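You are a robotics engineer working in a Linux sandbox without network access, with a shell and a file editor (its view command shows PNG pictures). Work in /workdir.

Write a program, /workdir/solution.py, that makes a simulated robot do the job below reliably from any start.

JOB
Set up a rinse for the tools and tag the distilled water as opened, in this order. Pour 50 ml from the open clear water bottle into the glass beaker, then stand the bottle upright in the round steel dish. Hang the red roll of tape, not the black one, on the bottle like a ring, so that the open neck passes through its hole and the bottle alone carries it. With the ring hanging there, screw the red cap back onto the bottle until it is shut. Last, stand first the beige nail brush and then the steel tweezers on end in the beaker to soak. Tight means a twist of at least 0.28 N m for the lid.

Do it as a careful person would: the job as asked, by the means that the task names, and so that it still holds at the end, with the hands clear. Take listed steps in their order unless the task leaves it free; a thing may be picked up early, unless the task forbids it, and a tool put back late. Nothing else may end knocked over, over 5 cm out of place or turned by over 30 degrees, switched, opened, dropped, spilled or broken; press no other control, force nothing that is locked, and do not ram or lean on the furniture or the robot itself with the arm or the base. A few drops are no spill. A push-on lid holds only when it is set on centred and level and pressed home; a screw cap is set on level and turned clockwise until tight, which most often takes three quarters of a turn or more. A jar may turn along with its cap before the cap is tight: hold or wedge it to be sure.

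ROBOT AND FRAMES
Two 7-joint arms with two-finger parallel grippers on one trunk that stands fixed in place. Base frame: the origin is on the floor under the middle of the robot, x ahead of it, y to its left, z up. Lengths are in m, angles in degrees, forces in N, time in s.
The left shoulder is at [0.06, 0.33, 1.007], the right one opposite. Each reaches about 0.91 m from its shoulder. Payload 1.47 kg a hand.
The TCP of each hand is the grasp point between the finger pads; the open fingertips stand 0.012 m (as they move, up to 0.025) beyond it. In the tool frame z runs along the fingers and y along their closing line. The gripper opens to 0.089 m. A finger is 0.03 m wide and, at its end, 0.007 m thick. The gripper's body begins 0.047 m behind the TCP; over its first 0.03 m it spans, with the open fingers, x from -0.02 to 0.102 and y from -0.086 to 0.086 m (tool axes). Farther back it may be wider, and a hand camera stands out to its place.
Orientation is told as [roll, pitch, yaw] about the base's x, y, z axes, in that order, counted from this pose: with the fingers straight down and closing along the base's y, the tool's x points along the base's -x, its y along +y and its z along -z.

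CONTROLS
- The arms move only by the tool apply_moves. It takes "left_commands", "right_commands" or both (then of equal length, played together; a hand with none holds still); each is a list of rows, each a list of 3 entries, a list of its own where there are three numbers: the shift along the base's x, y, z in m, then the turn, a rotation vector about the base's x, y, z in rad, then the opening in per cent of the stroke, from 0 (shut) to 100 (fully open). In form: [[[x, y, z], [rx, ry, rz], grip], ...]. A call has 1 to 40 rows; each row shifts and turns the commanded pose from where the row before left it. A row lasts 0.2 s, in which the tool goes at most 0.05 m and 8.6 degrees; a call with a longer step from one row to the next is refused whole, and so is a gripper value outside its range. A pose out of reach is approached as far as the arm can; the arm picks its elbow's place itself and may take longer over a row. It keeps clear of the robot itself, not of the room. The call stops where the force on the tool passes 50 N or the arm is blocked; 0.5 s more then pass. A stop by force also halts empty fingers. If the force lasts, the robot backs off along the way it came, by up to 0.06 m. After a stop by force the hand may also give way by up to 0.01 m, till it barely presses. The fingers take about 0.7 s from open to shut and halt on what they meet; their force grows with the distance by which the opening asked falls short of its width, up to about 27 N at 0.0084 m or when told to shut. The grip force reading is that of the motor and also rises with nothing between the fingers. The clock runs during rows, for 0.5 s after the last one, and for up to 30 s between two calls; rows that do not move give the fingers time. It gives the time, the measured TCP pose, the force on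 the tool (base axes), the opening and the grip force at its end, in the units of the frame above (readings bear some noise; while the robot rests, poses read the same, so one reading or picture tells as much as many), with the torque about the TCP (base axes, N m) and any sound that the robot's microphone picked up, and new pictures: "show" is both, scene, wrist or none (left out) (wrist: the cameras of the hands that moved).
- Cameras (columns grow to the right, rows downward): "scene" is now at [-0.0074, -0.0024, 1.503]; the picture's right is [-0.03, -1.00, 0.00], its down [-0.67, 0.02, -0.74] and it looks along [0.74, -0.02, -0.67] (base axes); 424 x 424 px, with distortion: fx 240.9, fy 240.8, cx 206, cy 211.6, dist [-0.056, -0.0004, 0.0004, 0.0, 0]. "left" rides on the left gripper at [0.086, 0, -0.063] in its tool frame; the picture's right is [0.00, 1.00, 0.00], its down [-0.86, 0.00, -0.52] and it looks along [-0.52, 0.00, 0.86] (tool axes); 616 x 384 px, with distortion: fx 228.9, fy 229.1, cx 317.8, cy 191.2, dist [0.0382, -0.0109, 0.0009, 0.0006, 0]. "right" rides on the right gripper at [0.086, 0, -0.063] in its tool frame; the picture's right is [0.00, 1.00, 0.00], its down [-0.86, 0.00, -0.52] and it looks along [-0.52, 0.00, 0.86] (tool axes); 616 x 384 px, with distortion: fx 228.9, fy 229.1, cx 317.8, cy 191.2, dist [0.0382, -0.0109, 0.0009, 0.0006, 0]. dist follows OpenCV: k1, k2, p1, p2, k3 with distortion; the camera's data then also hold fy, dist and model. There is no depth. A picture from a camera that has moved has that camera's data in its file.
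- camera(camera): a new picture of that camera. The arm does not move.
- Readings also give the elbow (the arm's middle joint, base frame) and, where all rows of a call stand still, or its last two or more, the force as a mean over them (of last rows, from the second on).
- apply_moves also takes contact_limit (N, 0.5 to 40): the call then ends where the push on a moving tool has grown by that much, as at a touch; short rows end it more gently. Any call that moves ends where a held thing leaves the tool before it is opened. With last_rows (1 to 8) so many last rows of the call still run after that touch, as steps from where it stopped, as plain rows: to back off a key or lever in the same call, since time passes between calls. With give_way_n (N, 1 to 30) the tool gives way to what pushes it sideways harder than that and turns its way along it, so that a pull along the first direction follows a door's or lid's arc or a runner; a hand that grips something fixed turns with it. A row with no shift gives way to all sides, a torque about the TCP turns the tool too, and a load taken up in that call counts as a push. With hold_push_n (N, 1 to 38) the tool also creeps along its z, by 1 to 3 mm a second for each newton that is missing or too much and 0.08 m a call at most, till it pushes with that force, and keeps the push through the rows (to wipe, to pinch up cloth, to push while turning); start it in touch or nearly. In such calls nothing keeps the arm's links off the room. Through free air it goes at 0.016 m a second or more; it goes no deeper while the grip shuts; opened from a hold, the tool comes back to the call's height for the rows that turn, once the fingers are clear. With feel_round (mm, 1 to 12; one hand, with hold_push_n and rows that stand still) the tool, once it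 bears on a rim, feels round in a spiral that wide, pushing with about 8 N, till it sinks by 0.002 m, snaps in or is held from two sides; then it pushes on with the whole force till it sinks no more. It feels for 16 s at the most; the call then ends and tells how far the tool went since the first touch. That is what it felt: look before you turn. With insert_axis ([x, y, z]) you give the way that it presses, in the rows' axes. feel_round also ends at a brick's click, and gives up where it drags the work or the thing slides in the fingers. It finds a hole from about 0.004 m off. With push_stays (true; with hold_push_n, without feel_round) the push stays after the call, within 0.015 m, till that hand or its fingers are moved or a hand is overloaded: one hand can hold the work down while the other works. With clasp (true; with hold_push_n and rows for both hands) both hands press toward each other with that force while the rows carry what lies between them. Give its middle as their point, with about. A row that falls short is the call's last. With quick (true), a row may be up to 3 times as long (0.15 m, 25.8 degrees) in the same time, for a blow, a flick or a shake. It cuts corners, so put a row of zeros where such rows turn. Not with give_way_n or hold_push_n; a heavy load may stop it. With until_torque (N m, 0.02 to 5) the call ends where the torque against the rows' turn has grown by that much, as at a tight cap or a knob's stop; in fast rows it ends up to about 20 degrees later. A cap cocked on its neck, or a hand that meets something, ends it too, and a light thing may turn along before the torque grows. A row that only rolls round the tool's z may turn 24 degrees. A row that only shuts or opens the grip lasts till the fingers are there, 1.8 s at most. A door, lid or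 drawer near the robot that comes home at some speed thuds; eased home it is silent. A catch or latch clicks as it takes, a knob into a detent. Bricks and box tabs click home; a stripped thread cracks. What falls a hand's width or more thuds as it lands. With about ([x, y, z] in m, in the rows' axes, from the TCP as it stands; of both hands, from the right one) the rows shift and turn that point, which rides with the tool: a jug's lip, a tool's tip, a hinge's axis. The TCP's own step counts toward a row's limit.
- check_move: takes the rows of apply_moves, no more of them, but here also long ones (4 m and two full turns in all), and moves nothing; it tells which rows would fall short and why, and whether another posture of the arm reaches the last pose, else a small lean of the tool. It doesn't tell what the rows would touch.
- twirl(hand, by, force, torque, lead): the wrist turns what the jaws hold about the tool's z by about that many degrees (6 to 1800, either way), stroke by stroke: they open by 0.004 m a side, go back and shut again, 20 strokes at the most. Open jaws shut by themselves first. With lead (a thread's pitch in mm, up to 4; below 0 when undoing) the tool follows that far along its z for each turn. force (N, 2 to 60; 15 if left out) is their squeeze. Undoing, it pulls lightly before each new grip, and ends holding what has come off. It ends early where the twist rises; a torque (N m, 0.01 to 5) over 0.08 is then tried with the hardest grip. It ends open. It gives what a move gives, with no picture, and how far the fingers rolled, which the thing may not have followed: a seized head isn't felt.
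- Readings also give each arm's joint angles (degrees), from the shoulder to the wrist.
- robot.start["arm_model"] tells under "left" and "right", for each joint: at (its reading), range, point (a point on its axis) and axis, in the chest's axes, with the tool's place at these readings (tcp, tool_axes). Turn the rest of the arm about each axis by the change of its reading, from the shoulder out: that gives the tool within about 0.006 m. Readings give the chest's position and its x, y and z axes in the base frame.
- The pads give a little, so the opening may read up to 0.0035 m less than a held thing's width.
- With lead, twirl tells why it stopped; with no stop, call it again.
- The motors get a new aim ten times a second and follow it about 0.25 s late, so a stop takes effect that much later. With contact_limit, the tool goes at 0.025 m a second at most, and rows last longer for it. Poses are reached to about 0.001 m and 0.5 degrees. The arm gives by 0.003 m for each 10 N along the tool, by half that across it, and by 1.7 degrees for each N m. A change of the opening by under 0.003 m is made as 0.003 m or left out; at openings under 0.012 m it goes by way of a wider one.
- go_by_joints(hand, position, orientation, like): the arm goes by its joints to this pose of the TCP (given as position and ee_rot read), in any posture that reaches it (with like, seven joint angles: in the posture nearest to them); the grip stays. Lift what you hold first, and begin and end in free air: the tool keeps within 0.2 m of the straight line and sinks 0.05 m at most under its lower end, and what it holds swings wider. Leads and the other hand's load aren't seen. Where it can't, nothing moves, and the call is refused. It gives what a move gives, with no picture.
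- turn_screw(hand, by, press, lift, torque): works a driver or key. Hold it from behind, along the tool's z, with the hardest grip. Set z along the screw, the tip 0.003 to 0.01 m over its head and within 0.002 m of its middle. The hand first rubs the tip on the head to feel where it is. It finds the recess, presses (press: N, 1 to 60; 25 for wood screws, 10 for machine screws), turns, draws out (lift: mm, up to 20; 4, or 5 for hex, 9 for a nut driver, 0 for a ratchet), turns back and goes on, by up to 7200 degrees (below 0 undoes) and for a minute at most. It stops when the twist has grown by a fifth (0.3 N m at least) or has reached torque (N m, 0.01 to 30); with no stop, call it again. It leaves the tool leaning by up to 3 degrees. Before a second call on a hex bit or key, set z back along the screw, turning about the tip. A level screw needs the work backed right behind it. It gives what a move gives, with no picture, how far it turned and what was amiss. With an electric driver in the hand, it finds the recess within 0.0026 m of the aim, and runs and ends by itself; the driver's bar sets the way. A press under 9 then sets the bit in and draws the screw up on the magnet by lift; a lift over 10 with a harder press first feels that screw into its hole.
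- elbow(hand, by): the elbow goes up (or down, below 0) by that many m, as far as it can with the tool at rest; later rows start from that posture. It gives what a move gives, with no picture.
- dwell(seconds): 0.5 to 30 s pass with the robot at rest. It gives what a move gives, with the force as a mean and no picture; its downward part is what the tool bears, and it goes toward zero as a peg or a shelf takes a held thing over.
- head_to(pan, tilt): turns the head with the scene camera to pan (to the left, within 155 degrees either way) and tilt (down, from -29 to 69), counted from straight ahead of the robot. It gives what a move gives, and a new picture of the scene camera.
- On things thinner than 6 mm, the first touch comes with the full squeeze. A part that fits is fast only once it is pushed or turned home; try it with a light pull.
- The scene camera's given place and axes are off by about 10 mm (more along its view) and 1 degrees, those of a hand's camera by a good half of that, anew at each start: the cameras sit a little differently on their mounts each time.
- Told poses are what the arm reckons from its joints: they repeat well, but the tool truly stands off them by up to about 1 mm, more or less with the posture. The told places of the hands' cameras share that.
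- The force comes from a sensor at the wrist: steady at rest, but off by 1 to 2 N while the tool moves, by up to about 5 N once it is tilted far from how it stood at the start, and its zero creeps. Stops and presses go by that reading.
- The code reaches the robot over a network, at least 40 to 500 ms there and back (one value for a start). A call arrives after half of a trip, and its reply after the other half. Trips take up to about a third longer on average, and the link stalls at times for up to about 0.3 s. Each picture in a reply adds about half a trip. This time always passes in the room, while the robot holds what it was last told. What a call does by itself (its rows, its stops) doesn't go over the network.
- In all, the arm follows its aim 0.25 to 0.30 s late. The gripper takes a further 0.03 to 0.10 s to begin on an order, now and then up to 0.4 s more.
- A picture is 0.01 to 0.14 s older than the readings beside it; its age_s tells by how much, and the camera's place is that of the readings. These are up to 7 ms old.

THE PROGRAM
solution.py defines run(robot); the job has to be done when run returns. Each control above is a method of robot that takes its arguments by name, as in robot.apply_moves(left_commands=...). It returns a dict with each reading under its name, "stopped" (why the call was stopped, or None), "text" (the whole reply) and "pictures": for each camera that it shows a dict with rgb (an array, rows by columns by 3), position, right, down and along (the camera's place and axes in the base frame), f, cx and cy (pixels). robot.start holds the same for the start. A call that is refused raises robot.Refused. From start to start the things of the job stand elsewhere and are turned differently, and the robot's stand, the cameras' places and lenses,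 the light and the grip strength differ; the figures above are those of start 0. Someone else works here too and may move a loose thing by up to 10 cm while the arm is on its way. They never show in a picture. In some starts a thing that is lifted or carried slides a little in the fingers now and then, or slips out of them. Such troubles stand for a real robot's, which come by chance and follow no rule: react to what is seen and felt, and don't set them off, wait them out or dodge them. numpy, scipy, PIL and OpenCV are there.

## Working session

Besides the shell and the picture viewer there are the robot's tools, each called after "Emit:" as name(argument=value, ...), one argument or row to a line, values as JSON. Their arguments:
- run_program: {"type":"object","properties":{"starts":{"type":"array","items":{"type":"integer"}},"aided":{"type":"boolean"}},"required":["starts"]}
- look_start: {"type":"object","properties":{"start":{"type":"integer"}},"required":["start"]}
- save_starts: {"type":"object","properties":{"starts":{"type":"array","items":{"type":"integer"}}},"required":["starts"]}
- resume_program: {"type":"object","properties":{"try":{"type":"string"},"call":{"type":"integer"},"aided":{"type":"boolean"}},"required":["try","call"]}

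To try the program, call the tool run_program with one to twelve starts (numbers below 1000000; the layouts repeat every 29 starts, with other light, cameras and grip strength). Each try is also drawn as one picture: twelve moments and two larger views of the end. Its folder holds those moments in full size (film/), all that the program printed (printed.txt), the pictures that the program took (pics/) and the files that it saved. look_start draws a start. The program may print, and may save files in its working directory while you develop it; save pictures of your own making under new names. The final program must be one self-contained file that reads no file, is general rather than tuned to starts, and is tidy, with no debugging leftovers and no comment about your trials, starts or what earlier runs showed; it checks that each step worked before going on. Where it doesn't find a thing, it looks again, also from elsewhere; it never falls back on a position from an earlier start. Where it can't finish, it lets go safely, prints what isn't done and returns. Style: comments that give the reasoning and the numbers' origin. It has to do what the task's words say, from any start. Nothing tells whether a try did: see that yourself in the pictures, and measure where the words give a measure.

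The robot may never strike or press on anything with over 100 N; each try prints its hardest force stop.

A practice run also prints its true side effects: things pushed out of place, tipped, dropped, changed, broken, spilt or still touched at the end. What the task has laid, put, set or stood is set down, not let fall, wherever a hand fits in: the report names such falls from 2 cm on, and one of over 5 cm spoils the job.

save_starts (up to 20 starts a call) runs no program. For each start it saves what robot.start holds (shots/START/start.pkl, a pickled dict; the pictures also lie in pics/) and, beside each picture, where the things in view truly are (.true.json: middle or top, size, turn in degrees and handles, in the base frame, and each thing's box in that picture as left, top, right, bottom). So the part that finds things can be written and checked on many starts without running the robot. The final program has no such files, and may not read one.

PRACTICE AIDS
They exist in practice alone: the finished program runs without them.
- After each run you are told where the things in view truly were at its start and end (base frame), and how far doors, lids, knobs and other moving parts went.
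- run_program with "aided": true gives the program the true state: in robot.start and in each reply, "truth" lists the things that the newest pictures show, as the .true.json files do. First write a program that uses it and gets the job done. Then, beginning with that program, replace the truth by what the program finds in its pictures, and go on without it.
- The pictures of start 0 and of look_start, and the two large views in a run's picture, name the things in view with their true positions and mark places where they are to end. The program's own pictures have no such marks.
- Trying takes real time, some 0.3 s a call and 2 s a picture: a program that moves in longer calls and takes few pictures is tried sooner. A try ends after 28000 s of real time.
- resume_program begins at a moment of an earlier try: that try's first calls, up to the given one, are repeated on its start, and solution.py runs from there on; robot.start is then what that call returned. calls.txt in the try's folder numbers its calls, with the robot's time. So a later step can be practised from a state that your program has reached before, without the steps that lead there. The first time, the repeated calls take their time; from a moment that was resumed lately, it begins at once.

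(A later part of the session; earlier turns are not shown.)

```bash
cd /workdir; cat src/d_arm.py
```

```text
# ------------------------------------------------------------------------------- the arm model
# Bodies are sets of spheres (x, y, z, radius); obstacles are upright columns (x, y, radius, top).

NO_SPHERES = np.zeros((0, 4))
PALM = np.array([[0, y, -0.073, 0.026] for y in (-0.026, 0, 0.026)]
                + [[0, y, -0.115, 0.035] for y in (-0.015, 0.015)]
                + [[0, 0, z, 0.045] for z in (-0.16, -0.21, -0.26)]
                + [[0.09, 0, -0.08, 0.027], [0.06, 0, -0.11, 0.012],      # the camera on its stalk
                   [-0.042, 0, -0.108, 0.026]])                           # the box opposite it
POSTS = np.array([[-0.03, 0, 0.08, 1.6], [0.06, 0.33, 0.06, 1.07], [0.06, -0.33, 0.06, 1.07]])
CLUTTER = 0.03               # the small things that lie about near the job are lower than this
HIGH = 1.12                  # a TCP up here carries the tools well over everything


def finger_spheres(width):
    tip, inner = tip_reach(width), width / 2
    one = np.array([[x, inner + 0.0035, tip - 0.004, 0.004] for x in (-0.011, 0.011)]
                   + [[x, inner + 0.0065, tip - 0.022, 0.007] for x in (-0.009, 0.009)]
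                   + [[0, inner + 0.008, tip - 0.048, 0.014],
                      [0, 0.048 + 0.337 * width, tip - 0.083, 0.012]])
    return np.vstack([one, one * [1, -1, 1, 1]])


def placed(frames, spheres):
    """Spheres given in a frame's own axes, for one frame or a stack of them."""
    centres = spheres[:, :3] @ np.swapaxes(frames[..., :3, :3], -1, -2) + frames[..., None, :3, 3]
    return np.concatenate([centres, np.broadcast_to(spheres[:, 3:], centres.shape[:-1] + (1,))], -1)


def column_gap(spheres, columns):
    if not len(columns) or not spheres.shape[-2]:
        return np.ones(spheres.shape[:-2])
    s = spheres[..., None, :]
    out = np.hypot(s[..., 0] - columns[:, 0], s[..., 1] - columns[:, 1]) - columns[:, 2]
    over = s[..., 2] - columns[:, 3]
    gap = np.where((out > 0) & (over > 0), np.hypot(out, over), np.maximum(out, over))
    return (gap - s[..., 3]).min((-1, -2))


def sphere_gap(spheres, others):
    squares = ((spheres[..., :3] ** 2).sum(-1)[..., None] + (others[:, :3] ** 2).sum(-1)
               - 2 * spheres[..., :3] @ others[:, :3].T)
    return (np.sqrt(np.maximum(squares, 0)) - spheres[..., 3:] - others[:, 3]).min((-1, -2))


class Arm:
    """Forward and inverse kinematics, for many postures at once."""

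    def __init__(self, start, name):
        model = start['arm_model'][name]
        chest = pose(start['chest position'], np.array(start['chest axes']).T)
        self.at = np.radians(model['at'])
        self.points = apply(chest, np.array(model['point']))
        self.axes = unit(np.array(model['axis']) @ chest[:3, :3].T)
        self.tool = chest @ pose(
            model['tcp'], Rotation.from_matrix(np.array(model['tool_axes']).T).as_matrix())
        self.twists = np.zeros((7, 4, 4))
        for twist, axis, point in zip(self.twists, self.axes, self.points):
            twist[:3, :3] = np.cross(np.eye(3), axis)
            twist[:3, 3] = -np.cross(axis, point)
        # The elbow is straight at 23 degrees, and folds the arm onto itself beyond about 160.
        limits = np.array(model['range'], float) + [3, -3]
        limits[3], limits[5, 1] = (28, 162), 150
        self.low, self.high = np.radians(limits).T
        # Beyond these, the shoulder is turned over or the wrist is bent backward.
        limits[0, 0], limits[2, 1], limits[5, 0] = -45, 45, 0
        self.easy = np.radians(limits).T

    def forward(self, q):
        """The tool's pose, and each joint's point and axis."""
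        frame, points, axes = np.eye(4), [], []
        for twist, point, axis, angle in zip(self.twists, self.points, self.axes, (q - self.at).T):
            angle = angle[:, None, None]
            frame = frame @ (np.eye(4) + np.sin(angle) * twist + (1 - np.cos(angle)) * (twist @ twist))
            points.append(frame[:, :3, :3] @ point + frame[:, :3, 3])
            axes.append(frame[:, :3, :3] @ axis)
        return frame @ self.tool, np.stack(points, 1), np.stack(axes, 1)

    def solve(self, targets, q, steps):
        """Damped least-norm steps toward the targets, which is how the rows move the arm too."""
        free = np.ones(q.shape)
        for step in range(steps + 1):
            tool, points, axes = self.forward(q)
            spin = 0.5 * np.cross(tool[:, :3, :3], targets[:, :3, :3], axis=1).sum(2)
            error = np.c_[targets[:, :3, 3] - tool[:, :3, 3], 0.3 * spin]
            reached = np.linalg.norm(error, axis=1) < 0.001
            if step == steps or (step and reached.all()):
                return q, reached & (np.einsum('nij,nij->n', tool[:, :3, :3], targets[:, :3, :3]) > 2)
            slopes = np.concatenate([np.cross(axes, tool[:, None, :3, 3] - points), 0.3 * axes], 2)
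            slopes *= free[..., None]
            change = (slopes @ np.linalg.solve(np.swapaxes(slopes, 1, 2) @ slopes + 1e-4 * np.eye(6),
                                               error[..., None]))[..., 0]
            change /= np.maximum(1, abs(change).max(1, keepdims=True) / 0.5)
            # A joint that has run into its limit sits the next step out.
            q, wanted = np.clip(q + change, self.low, self.high), q + change
            free = np.where(q == wanted, 1.0, 0.02)

    def links(self, q):
        """Spheres over the upper arm, the elbow, the forearm and the wrist."""
        points = self.forward(q.reshape(-1, 7))[1]
        shoulder, elbow, wrist = points[:, 0], points[:, 3], points[:, 5]
        centres = [(shoulder + elbow) / 2] + [elbow + s * (wrist - elbow) for s in np.linspace(0, 1, 5)]
        radii = np.broadcast_to([[0.06], [0.07], [0.06], [0.06], [0.06], [0.055]], (len(points), 6, 1))
        return np.concatenate([np.stack(centres, 1), radii], 2).reshape(*q.shape[:-1], 6, 4)


# ------------------------------------------------------------------------------ planning moves

@dataclass
class Leg:
    """A straight move to a pose. `near` names the things that the hand is meant to come up to."""
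    tool: np.ndarray
    width: float
    load: np.ndarray = None  # spheres in tool axes
    near: tuple = ()


@dataclass
class Option:
    """One way of doing something: its legs, how much it is disliked, and the caller's note."""
    legs: list
    cost: float = 0.0
    note: object = None


@dataclass
class Way:
    """How to get to an option's first pose: by rows through `via`, or by way of a new posture."""
    cost: float
    option: Option
    via: list = None
    posture: np.ndarray = None


def between(a, b, step=0.035, degrees=14):
    """Poses along the straight move from a to b, without a itself."""
    shift, spin = difference(a, b)
    count = int(np.ceil(max(np.linalg.norm(shift) / step,
                            np.degrees(np.linalg.norm(spin)) / degrees, 1e-6)))
    shares = np.arange(1, count + 1)[:, None] / count
    poses = np.tile(np.eye(4), (count, 1, 1))
    poses[:, :3, :3] = Rotation.from_rotvec(shares * spin).as_matrix() @ a[:3, :3]
    poses[:, :3, 3] = a[:3, 3] + shares * shift
    return poses


def tightness(gap):
    """The cost of passing this closely: none beyond 3 cm, and ruled out under 2 mm."""
    return np.where(gap < 0.002, np.inf, 2 * np.clip(1 - gap / 0.03, 0, 1) ** 2)


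class Planner:
    """Weighs moves of one arm against the bench, the things on it and the other arm."""

    def __init__(self, arm, other_arm, columns, front):
        self.arm, self.other_arm, self.columns, self.front = arm, other_arm, columns, front

    def columns_but(self, near=()):
        return np.vstack([NO_SPHERES] + [c for kind, c in self.columns.items() if kind not in near])

    def bench_gap(self, spheres):
        out = self.front - spheres[..., 0]
        over = spheres[..., 2] - BENCH - CLUTTER
        gap = np.where((out > 0) & (over > 0), np.hypot(out, over), np.maximum(out, over))
        return (gap - spheres[..., 3]).min(-1)

    def hand_gap(self, poses, leg):
        """How much room the hand and its load have at each pose."""
        tips = np.vstack([finger_spheres(leg.width), NO_SPHERES if leg.load is None else leg.load])
        body = placed(poses, np.vstack([PALM, tips]))
        low = body[..., :len(PALM), :] if leg.near else body
        return np.min([column_gap(body, self.columns_but(leg.near)), self.bench_gap(low) + 0.01,
                       column_gap(body, POSTS), sphere_gap(body, self.other_arm) - 0.005], 0)

    def link_gap(self, q):
        links = self.arm.links(q)
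        return np.min([column_gap(links, self.columns_but()), self.bench_gap(links),
                       column_gap(links[..., :4, :], POSTS[:1]), column_gap(links[..., 4:, :], POSTS),
                       sphere_gap(links, self.other_arm) - 0.01], 0)

    def path(self, start, legs):
        """The poses along the legs, and the least room that the hand has on the way."""
        poses, gap = [start[None]], 1.0
        for leg in legs:
            poses.append(between(poses[-1][-1], leg.tool))
            gap = min(gap, self.hand_gap(poses[-1], leg).min())
        return np.concatenate(poses), gap

    def follow(self, paths, q):
        """Follow each path from its posture. Returns the costs and the last postures."""
        length = max(map(len, paths))
        poses = np.stack([path[np.minimum(np.arange(length), len(path) - 1)] for path in paths])
        postures, cost = [q], np.zeros(len(q))
        for k in range(1, length):
            live = np.isfinite(cost) & (k < np.array([len(path) for path in paths]))
            q = q.copy()
            if live.any():
                q[live], reached = self.arm.solve(poses[live, k], q[live], 7)
                cost[live] += np.where(reached, 0, np.inf)
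            postures.append(q)
        postures = np.stack(postures, 1)
        live = np.isfinite(cost)
        if live.any():
            way = postures[live]
            margin = np.degrees(np.minimum(way - self.arm.low, self.arm.high - way)[:, 1:].min((1, 2)))
            jump = np.degrees(abs(np.diff(way, axis=1)).max((1, 2)))     # large near a singularity
            odd = np.maximum(self.arm.easy[0] - way, way - self.arm.easy[1]).max(1).clip(0, 0.5).sum(1)
            cost[live] += (np.clip(1 - margin / 20, 0, 1) ** 2 + np.clip(jump / 20 - 1, 0, None) + 2 * odd
                           + tightness(self.link_gap(way).min(1) - 0.005))
        return cost, q

    def gate(self, tool):
        """A pose high over the given one, and near enough for the wrist to get up there."""
        high = at_height(tool, max(tool[2, 3], HIGH))
        wrist = backed(high, 0.247)[:3, 3] - self.arm.points[0]
        room = np.sqrt(max(0.6 ** 2 - wrist[2] ** 2, 0.09))
        return shifted(high, -unit(wrist * [1, 1, 0]) * max(np.hypot(*wrist[:2]) - room, 0))

    def stretch(self, option):
        """The cost of having the wrist near the end of its reach."""
        wrists = np.array([backed(leg.tool, 0.247)[:3, 3] for leg in option.legs])
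        far = np.linalg.norm(wrists - self.arm.points[0], axis=1).max()
        return np.inf if far > 0.76 else 10 * max(far - 0.62, 0)

    def shortlist(self, options, count=20):
        """The options that leave the hand the most room, each with its cost."""
        rated = [(option.cost + self.stretch(option)
                  + tightness(self.path(option.legs[0].tool, option.legs)[1]), option)
                 for option in options]
        rated = sorted((r for r in rated if np.isfinite(r[0])), key=lambda r: r[0])
        return rated[:count]

    def by_rows(self, here, q, rated):
        """Ways that keep the arm's posture."""
        ways, paths = [], []
        for cost, option in rated:
            entry = option.legs[0]
            rest = self.path(entry.tool, option.legs[1:])[0][1:]
            had = self.hand_gap(here[None], Leg(here, entry.width, entry.load))[0]
            rise = shifted(here, max(entry.tool[2, 3] - here[2, 3], 0.05) * UP)
            for extra, via in ((0, []), (0.15, [rise]), (0.15, [self.gate(entry.tool)]),
                               (0.3, [self.gate(here), self.gate(entry.tool)]),
                               (0.4, [rise, self.gate(here), self.gate(entry.tool)])):
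                poses, gap = self.path(here, [Leg(tool, entry.width, entry.load)
                                              for tool in via + [entry.tool]])
                # A hand that is close to something already may move on, only not closer still.
                extra += tightness(gap + max(0.03 - had, 0) * (gap > had - 0.001))
                if np.isfinite(extra):
                    paths.append(np.concatenate([poses, rest]))
                    ways.append(Way(cost + extra + 0.01 * len(paths[-1]), option, via=via))
        if ways:
            for way, cost in zip(ways, self.follow(paths, np.tile(q, (len(ways), 1)))[0]):
                way.cost += cost
        return [way for way in ways if np.isfinite(way.cost)]

    def by_joints(self, q, rated, seeds=28):
        """Ways that begin with a swing into a new posture, high over the option's first pose."""
        starts = []
        for cost, option in rated:
            entry = option.legs[0]
            gate = self.gate(entry.tool)
            poses, gap = self.path(gate, [Leg(gate, entry.width, entry.load)] + option.legs)
            if gap >= 0.002:
                starts.append((cost + 0.01 * len(poses), option, poses))
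        if not starts:
            return []
        index = np.repeat(np.arange(len(starts)), seeds)
        guesses = np.random.default_rng(0).uniform(*self.arm.easy, (len(index), 7))
        postures, reached = self.arm.solve(np.stack([starts[i][2][0] for i in index]), guesses, 25)
        index, postures = index[reached], postures[reached]
        if not len(index):
            return []
        costs, ends = self.follow([starts[i][2] for i in index], postures)
        elbow_height = self.arm.links(ends)[:, 1, 2]
        costs += 0.5 + 0.12 * abs(postures - q).max(1) + 3 * np.clip(1.1 - elbow_height, 0, None)
        return [Way(starts[i][0] + cost, starts[i][1], posture=posture)
                for i, cost, posture in zip(index, costs, postures)
                if np.isfinite(cost) and abs(posture - q).max() > 0.3]

    def joint_route(self, start, goal, leg):
        """Postures from one to the other, by way of a third where the direct swing is not clear.

        Each swing also meets go_by_joints' own bounds, so that it has no reason to go round.
        """
        spread = np.linspace(0, 1, 150)[:, None] * np.random.default_rng(0).normal(size=(150, 7))
        middles = np.clip((start + goal) / 2 + spread, self.arm.low + 0.1, self.arm.high - 0.1)
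        shares = np.linspace(0, 1, 13)[:, None]

        def clear(a, b):
            q = a[:, None] + shares * (b - a)[:, None]
            poses = self.arm.forward(q.reshape(-1, 7))[0].reshape(*q.shape[:2], 4, 4)
            p = poses[..., :3, 3]
            line = p[:, :1] + shares * (p[:, -1:] - p[:, :1])
            return ((np.linalg.norm(p - line, axis=2).max(1) < 0.19)
                    & (p[..., 2].min(1) > np.minimum(p[:, 0, 2], p[:, -1, 2]) - 0.045)
                    & (self.hand_gap(poses, leg).min(1) > 0.03) & (self.link_gap(q).min(1) > 0.015))

        if clear(start[None], goal[None])[0]:
            return [goal]
        good = clear(np.tile(start, (150, 1)), middles) & clear(middles, np.tile(goal, (150, 1)))
        return [middles[np.argmax(good)], goal] if good.any() else None
```

```bash
cd /workdir; cat src/e_hand.py
```

```text
# ----------------------------------------------------------------------------------- the hands

LEVER = 0.155                # from the wrist's sensor to the TCP
ML = 0.00981                 # what a millilitre of water weighs


def rows_through(poses, opening, step=0.04, degrees=7.5):
    """Rows for straight moves through the poses. Each move begins and ends at half speed."""
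    rows = []
    for a, b in zip(poses, poses[1:]):
        shift, spin = difference(a, b)
        count = int(np.ceil(max(np.linalg.norm(shift) / step,
                                np.degrees(np.linalg.norm(spin)) / degrees, 1e-6)))
        shares = np.r_[0.5, np.ones(count - 1), 0.5] / count if count > 1 else [1.0]
        rows += [[(share * shift).tolist(), (share * spin).tolist(), opening / STROKE * 100]
                 for share in shares]
    return rows


class Hand:
    """One arm with its gripper and its camera, and what it holds."""

    def __init__(self, cell, name):
        self.cell, self.name = cell, name
        self.arm, self.eye = Arm(cell.readings, name), Eye()
        self.opening = STROKE    # as last asked for
        self.holds = None        # the kind of thing that it carries
        self.grasp = None        # that thing's pose in tool axes
        self.way_out = []        # the poses that lead back from close work into free air

    def read(self, key):
        return np.array(self.cell.readings[f'{self.name}_{key}'])

    @property
    def tool(self):
        return pose(self.read('position'), from_angles(self.read('ee_rot')))

    @property
    def width(self):
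        return float(self.read('gripper_width'))

    @property
    def posture(self):
        return np.radians(self.read('joint angles'))

    @property
    def thing(self):
        return self.tool @ self.grasp

    @property
    def load(self):
        return placed(self.grasp, np.array(self.holds.spheres)) if self.holds else NO_SPHERES

    @property
    def spheres(self):
        """All of the arm, without its load."""
        return np.vstack([placed(self.tool, np.vstack([PALM, finger_spheres(self.width)])),
                          self.arm.links(self.posture)])

    def carrying(self, place):
        """The tool's pose that puts the held thing in this place."""
        return place @ inverse(self.grasp)

    def leg(self, tool, near=()):
        return Leg(tool, self.width if self.holds else self.opening, self.load, near)

    def upright(self, axis, azimuth):
        """Axes for the held thing: upright, and turned to give a tool axis this bearing."""
        return turn(UP, azimuth - bearing(inverse(self.grasp)[:3, axis]))

    def command(self, control, **arguments):
        """Call a control that moves the arm, and see that the load is still there afterwards."""
        reply = self.cell.call(control, **arguments)
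        if self.holds and self.width < GRIPS[self.holds].width * 0.4:
            kind = self.holds
            self.cell.lose(kind, self.thing)
            self.holds = None
            raise Trouble(f'the {kind.name} slipped out of the fingers')
        return reply

    def play(self, rows, **options):
        """Play rows, 40 to a call. Returns why they were stopped, or None."""
        for first in range(0, len(rows), 40):
            reply = self.command('apply_moves', **{f'{self.name}_commands': rows[first:first + 40]},
                                 **options)
            if reply['stopped']:
                return reply['stopped']
        return None

    def move(self, *poses, opening=None, **pace):
        """Move in straight lines through free air."""
        if opening is not None:
            self.opening = opening
        poses = poses or [self.tool]
        stopped = self.play(rows_through([self.tool, *poses], self.opening, **pace))
        shift, spin = difference(self.tool, poses[-1])
        if stopped or np.linalg.norm(shift) > 0.008 or np.linalg.norm(spin) > 0.06:
            raise Trouble(f'the {self.name} hand did not get there: {stopped or "out of reach"}')

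    def touch(self, target, force=2, step=0.002):
        """Move toward a pose until something pushes back. Returns how far short that was."""
        way = unit(difference(self.tool, target)[0])
        self.play(rows_through([self.tool, target], self.opening, step), contact_limit=force)
        return difference(self.tool, target)[0] @ way

    def can_reach(self, poses):
        rows = rows_through([self.tool, *poses], self.opening, step=9, degrees=360)
        try:
            reply = self.cell.call('check_move', **{f'{self.name}_commands': rows})
        except Refusal:
            return False
        return f'{self.name} hand would fall short' not in reply

    def seize(self, kind):
        """Shut the fingers, and make sure by their width that they have the thing."""
        self.move(opening=0)
        if abs(self.width - GRIPS[kind].width) > GRIPS[kind].tolerance:
            found = self.width
            self.move(opening=GRIPS[kind].opening)
            raise Trouble(f'the fingers shut to {found * 1000:.0f} mm, not on the {kind.name}')

    def release(self, opening):
        self.holds = None
        self.move(opening=opening)

    def back_out(self):
        poses, self.way_out = self.way_out, []
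        if poses:
            self.move(*poses, step=0.025, degrees=5)

    def view(self, reply):
        return View(reply['pictures'][self.name], self.eye, self.tool, self.width)

    def look(self):
        """Take a picture, and see in it how the load now lies in the fingers."""
        view = self.view(self.cell.call('camera', camera=self.name))
        if self.holds and self.holds is not STEEL_TWEEZERS:
            # Between two flat pads a thing can only slide, and turn about their closing line.
            pads = self.tool @ pose(0.012 * UP)
            spread = np.array([0.005, 0.001, 0.005, 0.01, 0.08, 0.01])
            place, support = fit(self.holds, [view], self.thing, spread, pads)
            if support > 0.4:
                self.grasp = inverse(self.tool) @ place
        return view

    def weigh(self):
        """Two readings of the load in N, for a level tool: by the torque and by the force.

        The torque about the wrist's sensor scatters by 0.04 N, but keeps its zero. The mean force
        scatters by only 0.012 N, but its zero jumps by some 0.15 N whenever the arm moves.
        """
        self.command('dwell', seconds=0.5)
        along = self.tool[:3, 2]
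        torque = self.read('torque') + np.cross(LEVER * along, self.read('ft_force'))
        return np.array([torque @ np.cross(UP, along) / LEVER, -self.read('mean force')[2]])

    def weight(self, readings):
        return np.mean([self.weigh()[0] for _ in range(readings)])


@dataclass
class Grip:
    """How a kind of thing is taken."""
    opening: float           # of the fingers on their way to it
    width: float             # what they read once shut on it: its size less the pads' give
    tolerance: float
    stages: tuple            # where the hand stops to look: (back along the tool, up)


GRIPS = {BOTTLE: Grip(STROKE, 0.0704, 0.005, ((0.11, 0.13), (0.09, 0.04), (0.06, 0))),
         TAPE: Grip(STROKE, 0.061, 0.004, ((0.13, 0), (0.035, 0))),
         CAP: Grip(0.06, 0.0346, 0.003, ((0.13, 0), (0.035, 0))),
         NAIL_BRUSH: Grip(0.06, 0.036, 0.003, ((0.09, 0.06), (0.04, 0.01))),
         STEEL_TWEEZERS: Grip(0.035, 0.0048, 0.003, ((0.07, 0.05), (0.02, 0.01)))}


# ------------------------------------------------------------------- the robot at its workbench

# Four views for each hand (TCP; roll, pitch, yaw). They overlap, and they differ in all three
# angles, which the calibration needs; the fingertips stay 6 cm over the bottle.
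SURVEY = {'left': [([0.54, 0.42, 1.07], [0, 0, 50]), ([0.56, 0.34, 1.10], [-18, 25, 30]),
                   ([0.58, 0.20, 1.08], [22, 0, 15]), ([0.52, 0.14, 1.10], [0, 0, 0])],
          'right': [([0.52, -0.08, 1.10], [0, 0, 5]), ([0.58, -0.16, 1.08], [-22, 0, -10]),
                    ([0.55, -0.34, 1.07], [0, 0, -45]), ([0.56, -0.30, 1.10], [18, 25, -25])]}


class Cell:
    """Both hands, and where the things were last seen."""

    def __init__(self, robot):
        self.robot, self.readings = robot, dict(robot.start)
        self.hands = self.left, self.right = [Hand(self, name) for name in HANDS]
        self.places = {}         # of the things that stand on their own
        self.lost = {}           # where a missing thing was last
        self.area, self.overview = REACH, []

    def call(self, control, **arguments):
        try:
            reply = getattr(self.robot, control)(**arguments)
        except self.robot.Refused as refusal:
            raise Refusal(f'{control} was refused: {refusal}') from refusal
        self.readings.update(reply)
        return reply

    def other(self, hand):
        return self.right if hand is self.left else self.left

    def lose(self, kind, place):
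        self.places.pop(kind, None)
        self.lost[kind] = place[:3, 3]

    # Moving

    def planner(self, hand):
        columns = {kind: np.array([[*apply(place, x * X)[:2], radius, place[2, 3] + height]
                                   for x, radius, height in kind.columns])
                   for kind, place in self.places.items()}
        other = self.other(hand)
        return Planner(hand.arm, np.vstack([other.spheres, placed(other.tool, other.load)]),
                       columns, self.area[0, 0])

    def go(self, hand, options, purpose):
        """Move to the first pose of the best option that can be carried through; return it."""
        hand.back_out()
        planner = self.planner(hand)
        rated = planner.shortlist(options)
        for _ in range(3):
            ways = planner.by_rows(hand.tool, hand.posture, rated)
            # An open bottle is never swung, and nothing else is while the rows do well enough.
            if hand.holds is not BOTTLE and all(way.cost > rated[0][0] + 1.3 for way in ways):
                ways += planner.by_joints(hand.posture, rated)
            for way in sorted(ways, key=lambda way: way.cost)[:12]:
                entry = way.option.legs[0]
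                if way.posture is not None:
                    if self.swing(hand, planner, way.posture):
                        break
                elif hand.can_reach(way.via + [leg.tool for leg in way.option.legs]):
                    pace = dict(step=0.03, degrees=6) if hand.holds else {}
                    hand.move(*way.via, entry.tool, opening=0 if hand.holds else entry.width, **pace)
                    return way.option
            else:
                break
        raise Trouble(f'the {hand.name} hand has no free way {purpose}')

    def swing(self, hand, planner, posture):
        """Change the arm's posture, up in free air. Returns whether the arm has moved."""
        leg = hand.leg(planner.gate(hand.tool))
        poses, gap = planner.path(hand.tool, [leg])
        cost, (start,) = planner.follow([poses], hand.posture[None])
        rises = np.isfinite(cost[0]) and gap > min(0.002, planner.hand_gap(poses[:1], leg)[0] - 0.001)
        route = planner.joint_route(start if rises else hand.posture, posture, leg)
        if route is None:
            return False
        if rises and len(poses) > 2:
            hand.move(leg.tool)
        for q in route:
            tool = hand.arm.forward(q[None])[0][0]
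            try:
                reply = hand.command('go_by_joints', hand=hand.name, position=tool[:3, 3].tolist(),
                                     orientation=to_angles(tool[:3, :3]).tolist(),
                                     like=np.degrees(q).tolist())
            except Refusal:
                break
            if reply['stopped']:
                raise Trouble(f'the {hand.name} arm was stopped: {reply["stopped"]}')
        return True

    def park(self, hand):
        """Take a hand up and out to its own side, where it is in nobody's way."""
        side = 1 if hand is self.left else -1
        if hand.tool[1, 3] * side > 0.4 and hand.tool[2, 3] > 1.05 and not hand.way_out:
            return
        options = [Option([hand.leg(pose([x, side * y, z], axes))])
                   for x, y, z in ((0.46, 0.48, 1.12), (0.56, 0.44, 1.1))
                   for axes in [turn(UP, side * a) @ hand.tool[:3, :3] for a in (-30, 0, 30, 60)]
                   + [from_angles([0, 0, side * a]) for a in (0, 50)]]
        self.go(hand, options, 'to its side')

    # Seeing

    def survey(self):
        """Look the bench over, calibrate the cameras on it, and find what can be found."""
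        views = [hand.view(self.readings) for hand in self.hands]
        for stop in range(4):
            rows = [rows_through([hand.tool, pose(position, from_angles(angles))], STROKE)
                    for hand in self.hands for position, angles in [SURVEY[hand.name][stop]]]
            length = max(map(len, rows)) + 2                   # two still rows, for sharp pictures
            left, right = (r + [[[0, 0, 0], [0, 0, 0], 100]] * (length - len(r)) for r in rows)
            reply = self.call('apply_moves', left_commands=left, right_commands=right, show='wrist')
            views += [hand.view(reply) for hand in self.hands]
        if calibrate(views) < 200:
            raise Trouble('the pictures share too few points to calibrate the cameras')
        learn_wood(views)
        self.overview = views[2:]
        self.area = bench_area(self.overview)
        for kind in KINDS:
            place = find(kind, [self.clear_view(view, kind) for view in self.overview], self.area)
            if place is not None:
                self.places[kind] = place

    def clear_view(self, view, kind):
        """The view without the loads, the other arm and the red-necked bottle."""
        bodies = [placed(hand.tool, hand.load) for hand in self.hands if hand.holds]
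        if view not in self.overview:
            bodies += [sphere[None] for hand in self.hands if hand.eye is not view.eye
                       for sphere in hand.spheres]
        if kind in (TAPE, CAP) and BOTTLE in self.places:
            bodies.append(placed(self.places[BOTTLE], np.array([[0, 0, 0.215, 0.036]])))
        return view.without(bodies)

    def watch(self, hand, point, distances=(0.28, 0.36), steep=0.0):
        """Bring a hand's camera to face a point, and look. `steep` favours views from above."""
        options = []
        for yaw in range(0, 360, 30):
            for pitch in (-25, 0, 25):
                axes = from_angles([0, pitch, yaw])
                along = axes @ [-0.52, 0, 0.86]
                options += [Option([Leg(pose(point - distance * along - axes @ [0.086, 0, -0.063], axes),
                                        STROKE)], distance + (0.5 + steep) * (1 + along[2]))
                            for distance in distances]
        self.go(hand, options, 'to look')
        return hand.look()

    def where(self, kind):
        """A thing's place. If it is not known, look for it from one place after another."""
        if kind in self.places:
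            return self.places[kind]
        (front, right), (_, left) = self.area
        spots = [np.array([front + 0.15, y, BENCH]) for y in np.linspace(right + 0.12, left - 0.12, 6)]
        if kind in self.lost:
            last = np.r_[self.lost[kind][:2], BENCH]
            spots = [last] + sorted(spots, key=lambda spot: np.linalg.norm(spot - last))
        views = []
        for spot in spots:
            free = [hand for hand in self.hands if not hand.holds]
            hand = min(free, key=lambda hand: np.linalg.norm(hand.arm.points[0] - spot))
            try:
                self.park(self.other(hand))
                # Until the bottle is found, the hand has to stay above wherever it may be.
                high = BOTTLE not in self.places and self.right.holds is not BOTTLE
                view = self.watch(hand, spot, (0.48, 0.54) if high else (0.3, 0.38))
            except Trouble:
                continue
            views.append(self.clear_view(view, kind))
            place = find(kind, views[-2:], self.area)
            if place is not None:
                self.places[kind] = place
                return place
        raise Trouble(f'the {kind.name} is nowhere to be seen')

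    def confirm(self, kind, view, tolerance=0.015):
        """Bring a thing's place up to date; if it is far off, the plan that led here is void."""
        before, views = self.places[kind], [self.clear_view(view, kind)]
        place, support = refine(kind, views, before)
        if support < kind.least[1]:
            # Someone may move a thing by up to 10 cm.
            place = find(kind, views, before[:2, 3] + [[-0.13], [0.13]], before[2, 3])
        if place is None:
            self.lose(kind, before)
            raise Trouble(f'the {kind.name} is not where it was')
        if kind is NAIL_BRUSH and place[:3, 0] @ before[:3, 0] < 0:        # its ends look alike
            place = place @ pose(axes=turn(UP, 180))
        self.places[kind] = place
        if apart(place, before) > tolerance or (kind.long and place[:3, 0] @ before[:3, 0] < 0.98):
            raise Trouble(f'the {kind.name} has moved')
        return place

    # Taking things

    def reach_for(self, hand, kind, grasps, then=lambda tool: []):
        """Put the open fingers round a thing, looking on the way.

        `grasps` are (cost, the tool's pose in the thing's axes); `then` gives legs that have to be
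        possible afterwards.
        """
        place, grip = self.where(kind), GRIPS[kind]
        corner = place[:2, 3] - 0.1
        wood = bench_map(self.overview, bare, BENCH, np.array([corner, corner + 0.2]))[0]
        options = []
        for cost, grasp in grasps:
            tool = place @ grasp
            tips = placed(tool, finger_spheres(grip.opening))
            tips = tips[tips[:, 2] < BENCH + CLUTTER]
            if len(tips):                         # the fingertips should come down on bare wood
                cost += 0.5 * (1 - sample(wood, (tips[:, :2] - corner) / CELL).mean())
            legs = [Leg(backed(tool, *stage), grip.opening, near=(kind,))
                    for stage in (*grip.stages, (0, 0))]
            legs[0].near = ()
            options.append(Option(legs + then(tool), cost, grasp))
        grasp = self.go(hand, options, f'to the {kind.name}').note
        hand.way_out = [hand.tool]
        for stage in grip.stages[1:]:
            hand.move(backed(self.confirm(kind, hand.look()) @ grasp, *stage), step=0.03)
        if hand.touch(self.confirm(kind, hand.look()) @ grasp, force=4, step=0.005) > 0.004:
            raise Trouble(f'the fingers met something on their way to the {kind.name}')

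    def lift(self, hand, kind):
        """Take the thing that lies between the fingers, and raise it."""
        hand.seize(kind)
        hand.holds, hand.grasp = kind, inverse(hand.tool) @ self.places.pop(kind)
        self.lost[kind] = hand.thing[:3, 3]
        hand.look()
        hand.way_out = [shifted(hand.tool, 0.12 * UP)]
        hand.back_out()
        hand.look()
```

```bash
cd /workdir; cat src/f_job.py
```

```text
# ------------------------------------------------------------------------------------- pouring

AMOUNT = 50.0                # ml
EMPTY_BOTTLE = 0.5           # N; with it, the model below has 2.25 N begin to run at 92 degrees


def first_drop(weight):
    """The tilt at which a bottle of this weight begins to run: where its water reaches the lip."""
    heights, step = np.linspace(0.003, BOTTLE_H, 120, retstep=True)
    radii = np.interp(heights, [SHOULDER_H, NECK_H], [BOTTLE_R - 0.001, MOUTH_R - 0.003])
    tilts = np.arange(110, 30, -0.5)
    level = radii[-1] - (BOTTLE_H - heights) / np.tan(np.radians(tilts))[:, None]
    level = np.clip(level / radii, -1, 1)
    kept = (radii ** 2 * (np.arccos(level) - level * np.sqrt(1 - level ** 2))).sum(1) * step * 1e6
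    return np.interp((weight - EMPTY_BOTTLE) / ML, kept, tilts)


class Flow:
    """A Kalman filter over the scale's two readings: ml poured, ml a second, the force's zero."""

    FADE = 3.5               # s; the time in which the stream dies down at a steady tilt

    def __init__(self, poured, time):
        self.state, self.spread, self.time = np.array([poured, 0, 0.0]), np.diag([2, 0, 0.0]), time
        self.tilted()

    def tilted(self):
        self.spread += np.diag([0, 3.0 ** 2, 300.0 ** 2])

    def update(self, losses, time):
        left = np.exp((self.time - time) / self.FADE)
        ahead = np.array([[1, self.FADE * (1 - left), 0], [0, left, 0], [0, 0, 1]])
        self.state, self.time = ahead @ self.state, time
        self.spread = ahead @ self.spread @ ahead.T + np.diag([0.2, 0.15, 0.1])
        reads = np.array([[1, 0, 0], [1, 0, 1]])
        gain = self.spread @ reads.T @ np.linalg.inv(reads @ self.spread @ reads.T
                                                     + np.diag([4.0, 1.2]) ** 2)
        self.state += gain @ (losses - reads @ self.state)
        self.spread -= gain @ reads @ self.spread
        return self.state[:2]


# ------------------------------------------------------------------------------------- the job

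GRASP_H, HOLD_H = 0.14, 0.11     # on the bottle: high enough to see its collar; clear of the cap
RING_H = 0.202                   # the tape's underside, once it rests on the bottle's shoulder
CAP_SET_H, CAP_SHUT_H = 0.227, 0.224    # the cap's rim: set on the thread, and screwed down


def side_grasps(height, best):
    return [(abs(azimuth - best) / 100, pose(height * UP, axes_from(heading(azimuth), UP)))
            for azimuth in range(-30, 91, 10)]


def top_grasps(kind, clearance):
    height = tip_reach(GRIPS[kind].width) + clearance
    return [(0, pose(height * UP, from_angles([0, 0, yaw]))) for yaw in range(0, 360, 15)]


def end_grasp(kind, length, end, tilt, camera, depth, clearance):
    """A grasp on one end of a lying tool, tilted so that the hand stays out of the beaker.

    The fingertips reach `depth` along the tool. With camera = 1 the camera faces its free end.
    """
    inward, (cos, sin, _) = -end * X, heading(tilt)
    axes = axes_from(cos * inward - sin * UP, camera * (sin * inward + cos * UP))
    corners = np.array([[x, 0, tip_reach(GRIPS[kind].width)] for x in (-0.015, 0.015)]) @ axes.T
    return pose((depth - length / 2 - (corners @ inward).max()) * inward
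                + (clearance - corners[:, 2].min()) * UP, axes)


class Job(Cell):
    """The steps. Each can be begun again after a Trouble, and then does what is still missing."""

    def __init__(self, robot):
        super().__init__(robot)
        self.poured = 0.0
        self.water = None        # the bottle's weight
        self.gap = None          # from the beaker's axis to the room beside the brush

    def dish_poses(self, azimuth):
        """With the bottle over the dish, where its foot clears the beaker too, and down in it."""
        hand, dish = self.right, self.where(DISH)
        down = pose(dish[:3, 3] + DISH_FLOOR * UP, hand.upright(2, azimuth))
        return hand.carrying(at_height(down, BENCH + BEAKER_H + 0.02)), hand.carrying(down)

    def take_bottle(self):
        hand = self.right
        if hand.holds is BOTTLE:
            return
        bottle, dish = self.where(BOTTLE), self.where(DISH)
        self.park(self.left)

        def then(tool):
            # The posture cannot be changed later, so it has to allow the pour and the dish too.
            lifted = shifted(tool, 0.13 * UP)
            over = pose([*dish[:2, 3], lifted[2, 3]],
                        axes_from(heading(bearing(dish[:3, 3] - hand.arm.points[0]) + 5), UP))
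            return [Leg(p, 0.07, near=(BOTTLE,))
                    for p in (lifted, lifted @ pose(axes=turn(UP, 105)), lifted, over)]

        self.reach_for(hand, BOTTLE, side_grasps(GRASP_H, bearing(bottle[:3, 3] - hand.arm.points[0])),
                       then)
        tare = hand.weight(4)
        self.lift(hand, BOTTLE)
        self.water = hand.weight(4) - tare

    def spout(self, azimuth, tilt, aside=False):
        """The tool's pose that holds the bottle at this tilt, with its lip over the beaker.

        The heights keep the bottle's side 2 cm from the rim. Aside, the camera sees all of the
        rim, and the hand is higher than the beaker.
        """
        hand, along, right = self.right, heading(azimuth), heading(azimuth - 90)
        roll = turn(along, tilt)
        height = np.interp(tilt, [0, 45, 70, 80, 90], [0.27, 0.19, 0.06, 0.035, 0.022])
        lip = self.where(BEAKER)[:3, 3] + (BEAKER_H + height) * UP - 0.005 * right
        if aside:
            lip += 0.03 * right - 0.08 * along + np.interp(tilt, [45, 70], [0, 0.065]) * UP
        return hand.carrying(pose(lip - roll @ (BOTTLE_H * UP + MOUTH_R * right),
                                  roll @ hand.upright(2, azimuth)))

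    def pour(self):
        hand = self.right
        self.take_bottle()
        self.where(BEAKER)
        self.park(self.left)
        onset = first_drop(self.water - self.poured * ML)
        rest = onset - 3 - 0.15 * abs(onset - 92)       # the model is surest near 92 degrees
        steep = min(70, rest - 10)

        def lead_in(azimuth):
            return [self.spout(azimuth, tilt, True) for tilt in (0, steep * 0.65, steep)]

        options = [Option([hand.leg(tool) for tool in lead_in(azimuth)]
                          + [hand.leg(self.spout(azimuth, tilt), (BEAKER,)) for tilt in (steep, onset + 6)],
                          abs(azimuth - 15) / 100, azimuth) for azimuth in range(-30, 81, 10)]
        azimuth = self.go(hand, options, 'to the beaker').note
        hand.way_out = lead_in(azimuth)[::-1]
        hand.move(*lead_in(azimuth)[1:], step=0.03, degrees=6)
        self.confirm(BEAKER, hand.look())
        hand.way_out.insert(0, self.spout(azimuth, steep))
        hand.move(*(self.spout(azimuth, tilt) for tilt in (steep, (steep + rest) / 2, rest)),
                  step=0.02, degrees=3)
        self.confirm(BEAKER, hand.look(), 0.01)
        hand.move(self.spout(azimuth, rest))
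        full = hand.weight(14) + self.poured * ML
        tilt = onset - 0.8
        while self.poured < AMOUNT - 3.5:
            tilt = self.let_run(azimuth, tilt, onset + 10, full)
            hand.move(self.spout(azimuth, rest), degrees=3)
            self.poured = (full - hand.weight(12)) / ML
        print(f'poured {self.poured:.0f} ml')
        hand.back_out()

    def let_run(self, azimuth, tilt, limit, full):
        """Tilt on whenever the stream has died down, until the amount is about to be reached.

        A degree lets out some 25 ml, so the steps shrink as the amount nears; and about a
        second's flow still follows on the order to stop. Returns a tilt for topping up.
        """
        hand = self.right
        flow = Flow(self.poured, self.readings['t'])
        while tilt < limit:
            hand.move(self.spout(azimuth, tilt), degrees=2)
            flow.tilted()
            for count in range(1, 12):
                poured, rate = flow.update((full - hand.weigh()) / ML, self.readings['t'])
                self.poured = poured
                if poured + rate >= AMOUNT - 0.5:
                    return tilt
                if count >= 3 and rate < 0.8:
                    break
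            tilt += np.clip((AMOUNT - poured) / 45, 0.3, 0.7)
        raise Trouble('no more water comes out of the bottle')

    def stand_bottle(self):
        hand = self.right
        self.take_bottle()
        self.where(DISH)
        self.park(self.left)
        options = [Option([hand.leg(over), hand.leg(down, (DISH,)),
                           Leg(backed(down, 0.13), STROKE, near=(DISH,))], abs(azimuth - 42) / 100, azimuth)
                   for azimuth in range(0, 91, 10) for over, down in [self.dish_poses(azimuth)]]
        azimuth = self.go(hand, options, 'to the dish').note
        self.confirm(DISH, self.watch(self.left, self.places[DISH][:3, 3] + DISH_H * UP))
        hand.look()
        over, down = self.dish_poses(azimuth)
        hand.way_out = [over]
        hand.move(shifted(down, (DISH_H - DISH_FLOOR + 0.012) * UP), step=0.025)
        self.confirm(DISH, self.left.look())
        hand.look()
        down = self.dish_poses(azimuth)[1]
        short = hand.touch(shifted(down, -0.012 * UP), step=0.004)
        if not 0.002 < short < 0.02:
            raise Trouble('the bottle did not meet the floor of the dish')
        self.places[BOTTLE] = pose([*hand.thing[:2, 3], BENCH + DISH_FLOOR])
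        hand.way_out = [backed(hand.tool, 0.13)]
        hand.release(STROKE)
        hand.back_out()
        place, support = fit(BOTTLE, [hand.look(), self.left.look()], self.places[BOTTLE],
                             np.array([0.01, 0.01, 0.003, 0, 0, 0]), slack=0.012)
        if support < BOTTLE.least[1]:
            self.lose(BOTTLE, place)
            raise Trouble('the bottle is not standing where it was set down')
        self.places[BOTTLE] = at_height(place, BENCH + DISH_FLOOR)
        if apart(place, self.places[DISH]) > 0.015:
            raise Trouble('the bottle is off the middle of the dish')

    def on_neck(self, azimuth, height, back=0.0):
        """The left tool's pose with its load on the bottle's axis; `back` is away from the camera."""
        hand, bottle = self.left, self.places[BOTTLE]
        return hand.carrying(pose(bottle[:3, 3] + height * UP - back * heading(azimuth),
                                  hand.upright(0, azimuth)))

    def bring_to_neck(self, lowest, roll=0):
        """Bring the left hand's load over the neck, with the camera looking straight down on it."""
        hand, options = self.left, []
        for azimuth in range(0, 360, 15):
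            over = self.on_neck(azimuth, BOTTLE_H + 0.025)
            legs = [hand.leg(self.on_neck(azimuth, BOTTLE_H + 0.04, 0.05))]
            legs += [hand.leg(over @ pose(axes=turn(UP, a)), (BOTTLE,)) for a in (-roll, roll, 0)]
            options.append(Option(legs + [hand.leg(self.on_neck(azimuth, lowest), (BOTTLE,))], 0, azimuth))
        return self.go(hand, options, 'to the neck').note

    def hang_tape(self):
        hand = self.left
        if hand.holds is not TAPE:
            self.where(TAPE)
            self.park(self.right)
            self.reach_for(hand, TAPE, top_grasps(TAPE, 0.005))
            self.lift(hand, TAPE)
        azimuth = self.bring_to_neck(RING_H)
        self.confirm(BOTTLE, hand.look())
        hand.move(self.on_neck(azimuth, BOTTLE_H + 0.008), step=0.02)
        hand.way_out = [shifted(hand.tool, 0.03 * UP)]
        hand.look()
        hand.move(self.on_neck(azimuth, BOTTLE_H + 0.003))
        short = hand.touch(self.on_neck(azimuth, RING_H - 0.008))
        if not 0.002 < short < 0.014:
            raise Trouble('the tape did not come down on the shoulder of the bottle')
        hand.way_out = [self.on_neck(azimuth, BOTTLE_H + 0.025), self.on_neck(azimuth, BOTTLE_H + 0.04, 0.05)]
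        hand.release(STROKE)
        hand.back_out()
        self.see_ring(hand.look())

    def see_ring(self, view):
        """Check that the tape hangs on the bottle; it centres itself, so it marks the neck too."""
        view = view.without([placed(hand.tool, hand.load) for hand in self.hands if hand.holds])
        expected = shifted(self.places[BOTTLE], RING_H * UP)
        place, support = fit(TAPE, [view], expected, np.array([0.005, 0.005, 0.002, 0.02, 0.02, 0]))
        if support < 0.4 or abs(place[2, 3] - expected[2, 3]) > 0.008:
            self.lose(TAPE, expected)
            raise Trouble('the tape is not hanging on the bottle')
        self.places[BOTTLE] = pose([*place[:2, 3], self.places[BOTTLE][2, 3]])

    def screw_cap(self):
        hand, helper = self.left, self.right
        if hand.holds is not CAP:
            self.where(CAP)
            self.park(helper)
            self.reach_for(hand, CAP, top_grasps(CAP, 0.009))
            self.lift(hand, CAP)
        azimuth = self.bring_to_neck(CAP_SET_H, roll=60)
        self.see_ring(hand.look())
        self.hold_bottle()
        self.see_ring(hand.look())
        hand.move(self.on_neck(azimuth, BOTTLE_H + 0.008), step=0.02)
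        hand.way_out = [shifted(hand.tool, 0.03 * UP)]
        hand.look()
        hand.move(self.on_neck(azimuth, BOTTLE_H + 0.003))
        short = hand.touch(self.on_neck(azimuth, CAP_SET_H - 0.006), force=3, step=0.0015)
        if short > 0.012:
            raise Trouble('the cap came down on the rim of the neck')
        hand.holds = None
        reply = self.call('twirl', hand=hand.name, by=720, force=25, torque=0.4, lead=3)
        hand.release(GRIPS[CAP].opening)
        hand.back_out()
        hand.look()
        helper.release(STROKE)
        helper.back_out()
        helper.look()
        if 'torque' not in (reply['stopped'] or ''):
            raise Trouble('the cap did not get tight')

    def hold_bottle(self):
        hand = self.right
        options = [Option([Leg(backed(tool, 0.13, 0.03), STROKE),
                           Leg(tool, STROKE, near=(BOTTLE,))], cost, grasp)
                   for cost, grasp in side_grasps(HOLD_H, 42) for tool in [self.places[BOTTLE] @ grasp]]
        grasp = self.go(hand, options, 'to the bottle').note
        hand.way_out = [backed(self.places[BOTTLE] @ grasp, 0.11), hand.tool]
        hand.look()
        hand.move(backed(self.places[BOTTLE] @ grasp, 0.07), step=0.03)
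        if hand.touch(self.places[BOTTLE] @ grasp, force=3, step=0.005) > 0.004:
            raise Trouble('the fingers met something on their way to the bottle')
        hand.seize(BOTTLE)

    def on_end(self, size, azimuth, offset, height):
        """The right tool's pose with its load upended, the free end this far over the beaker's floor."""
        hand = self.right
        free = -np.sign(inverse(hand.grasp)[0, 3])
        axes = axes_from(heading(azimuth), -free * UP)
        end = self.places[BEAKER][:3, 3] + offset + (BEAKER_FLOOR + height) * UP
        return hand.carrying(pose(end - axes @ [free * size[0] / 2, 0, size[2] / 2], axes))

    def soak(self, kind, size, grasps, offset, opening):
        hand, over = self.right, BEAKER_H + 0.015
        if hand.holds is not kind:
            self.where(kind)
            self.park(self.left)
            self.reach_for(hand, kind, grasps)
            self.lift(hand, kind)
        self.where(BEAKER)
        options = []
        for azimuth in range(0, 360, 20):
            above, inside = (self.on_end(size, azimuth, offset(azimuth), h) for h in (over, 0.005))
            # A camera below the fingers sees the rim from a little way back; one above them has
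            # to look past them.
            shifts = ([0.04 * heading(azimuth) + 0.01 * UP] if above[2, 0] < 0 else
                      [0.08 * (heading(azimuth) + side * above[:3, 1]) for side in (1, -1)])
            options += [Option([hand.leg(shifted(above, shift)), hand.leg(above),
                                hand.leg(inside, (BEAKER,))], 0, azimuth) for shift in shifts]
        azimuth = self.go(hand, options, 'to the beaker').note
        self.confirm(BEAKER, hand.look())
        hand.move(self.on_end(size, azimuth, offset(azimuth), over), step=0.025)
        hand.way_out = [hand.tool]
        hand.look()
        short = hand.touch(self.on_end(size, azimuth, offset(azimuth), -0.004), step=0.004)
        hand.look()
        if short > 0.019:
            raise Trouble(f'the {kind.name} met something on the way into the beaker')
        hand.release(opening)
        hand.way_out = [backed(hand.tool, 0.04, 0.01), backed(hand.tool, 0.06, 0.06)]
        hand.back_out()
        self.watch(hand, self.places[BEAKER][:3, 3] + BEAKER_H * UP, (0.2, 0.26), steep=10)
        return offset(azimuth)

    def soak_brush(self):
        grasps = [(cost, end_grasp(NAIL_BRUSH, BRUSH[0], end, tilt, camera, 0.027, 0.003))
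                  for end in (1, -1)
                  for cost, tilt, camera in ((0, 50, 1), (0.2, 42, 1), (0.3, 60, 1), (1.5, 85, -1))]
        offset = self.soak(NAIL_BRUSH, BRUSH, grasps, lambda azimuth: -0.006 * heading(azimuth), 0.042)
        self.gap = -0.022 * unit(offset)

    def soak_tweezers(self):
        grasps = [(cost, end_grasp(STEEL_TWEEZERS, TWEEZERS[0], -1, tilt, camera, 0.021, 0.002))
                  for cost, tilt, camera in ((0, 90, -1), (0.3, 78, -1), (0.5, 100, -1), (1, 55, 1))]
        self.soak(STEEL_TWEEZERS, TWEEZERS, grasps, lambda azimuth: self.gap, 0.022)

    def clear_hands(self):
        for hand in self.hands:
            self.park(hand)

    def recover(self):
        """Bring both hands back into free air. The left goes first, as it works above the right."""
        for hand in self.hands:
            if not hand.holds and hand.opening == 0:
                hand.release(min(hand.width + 0.02, STROKE))
            hand.back_out()


def run(robot):
    job = Job(robot)
    steps = [('look the bench over', job.survey),
             ('pour 50 ml into the beaker', job.pour),
             ('stand the bottle in the dish', job.stand_bottle),
             ('hang the red tape on the bottle', job.hang_tape),
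             ('screw the cap on', job.screw_cap),
             ('stand the nail brush in the beaker', job.soak_brush),
             ('stand the tweezers in the beaker', job.soak_tweezers),
             ('take the hands away', job.clear_hands)]
    troubles = 0
    while steps and troubles < 4:
        try:
            if troubles:
                job.recover()
            steps[0][1]()
            steps, troubles = steps[1:], 0
        except Trouble as trouble:
            print(f'{steps[0][0]}: {trouble}')
            troubles += 1
    print('not done: ' + '; '.join(name for name, _ in steps) if steps else 'done')
```

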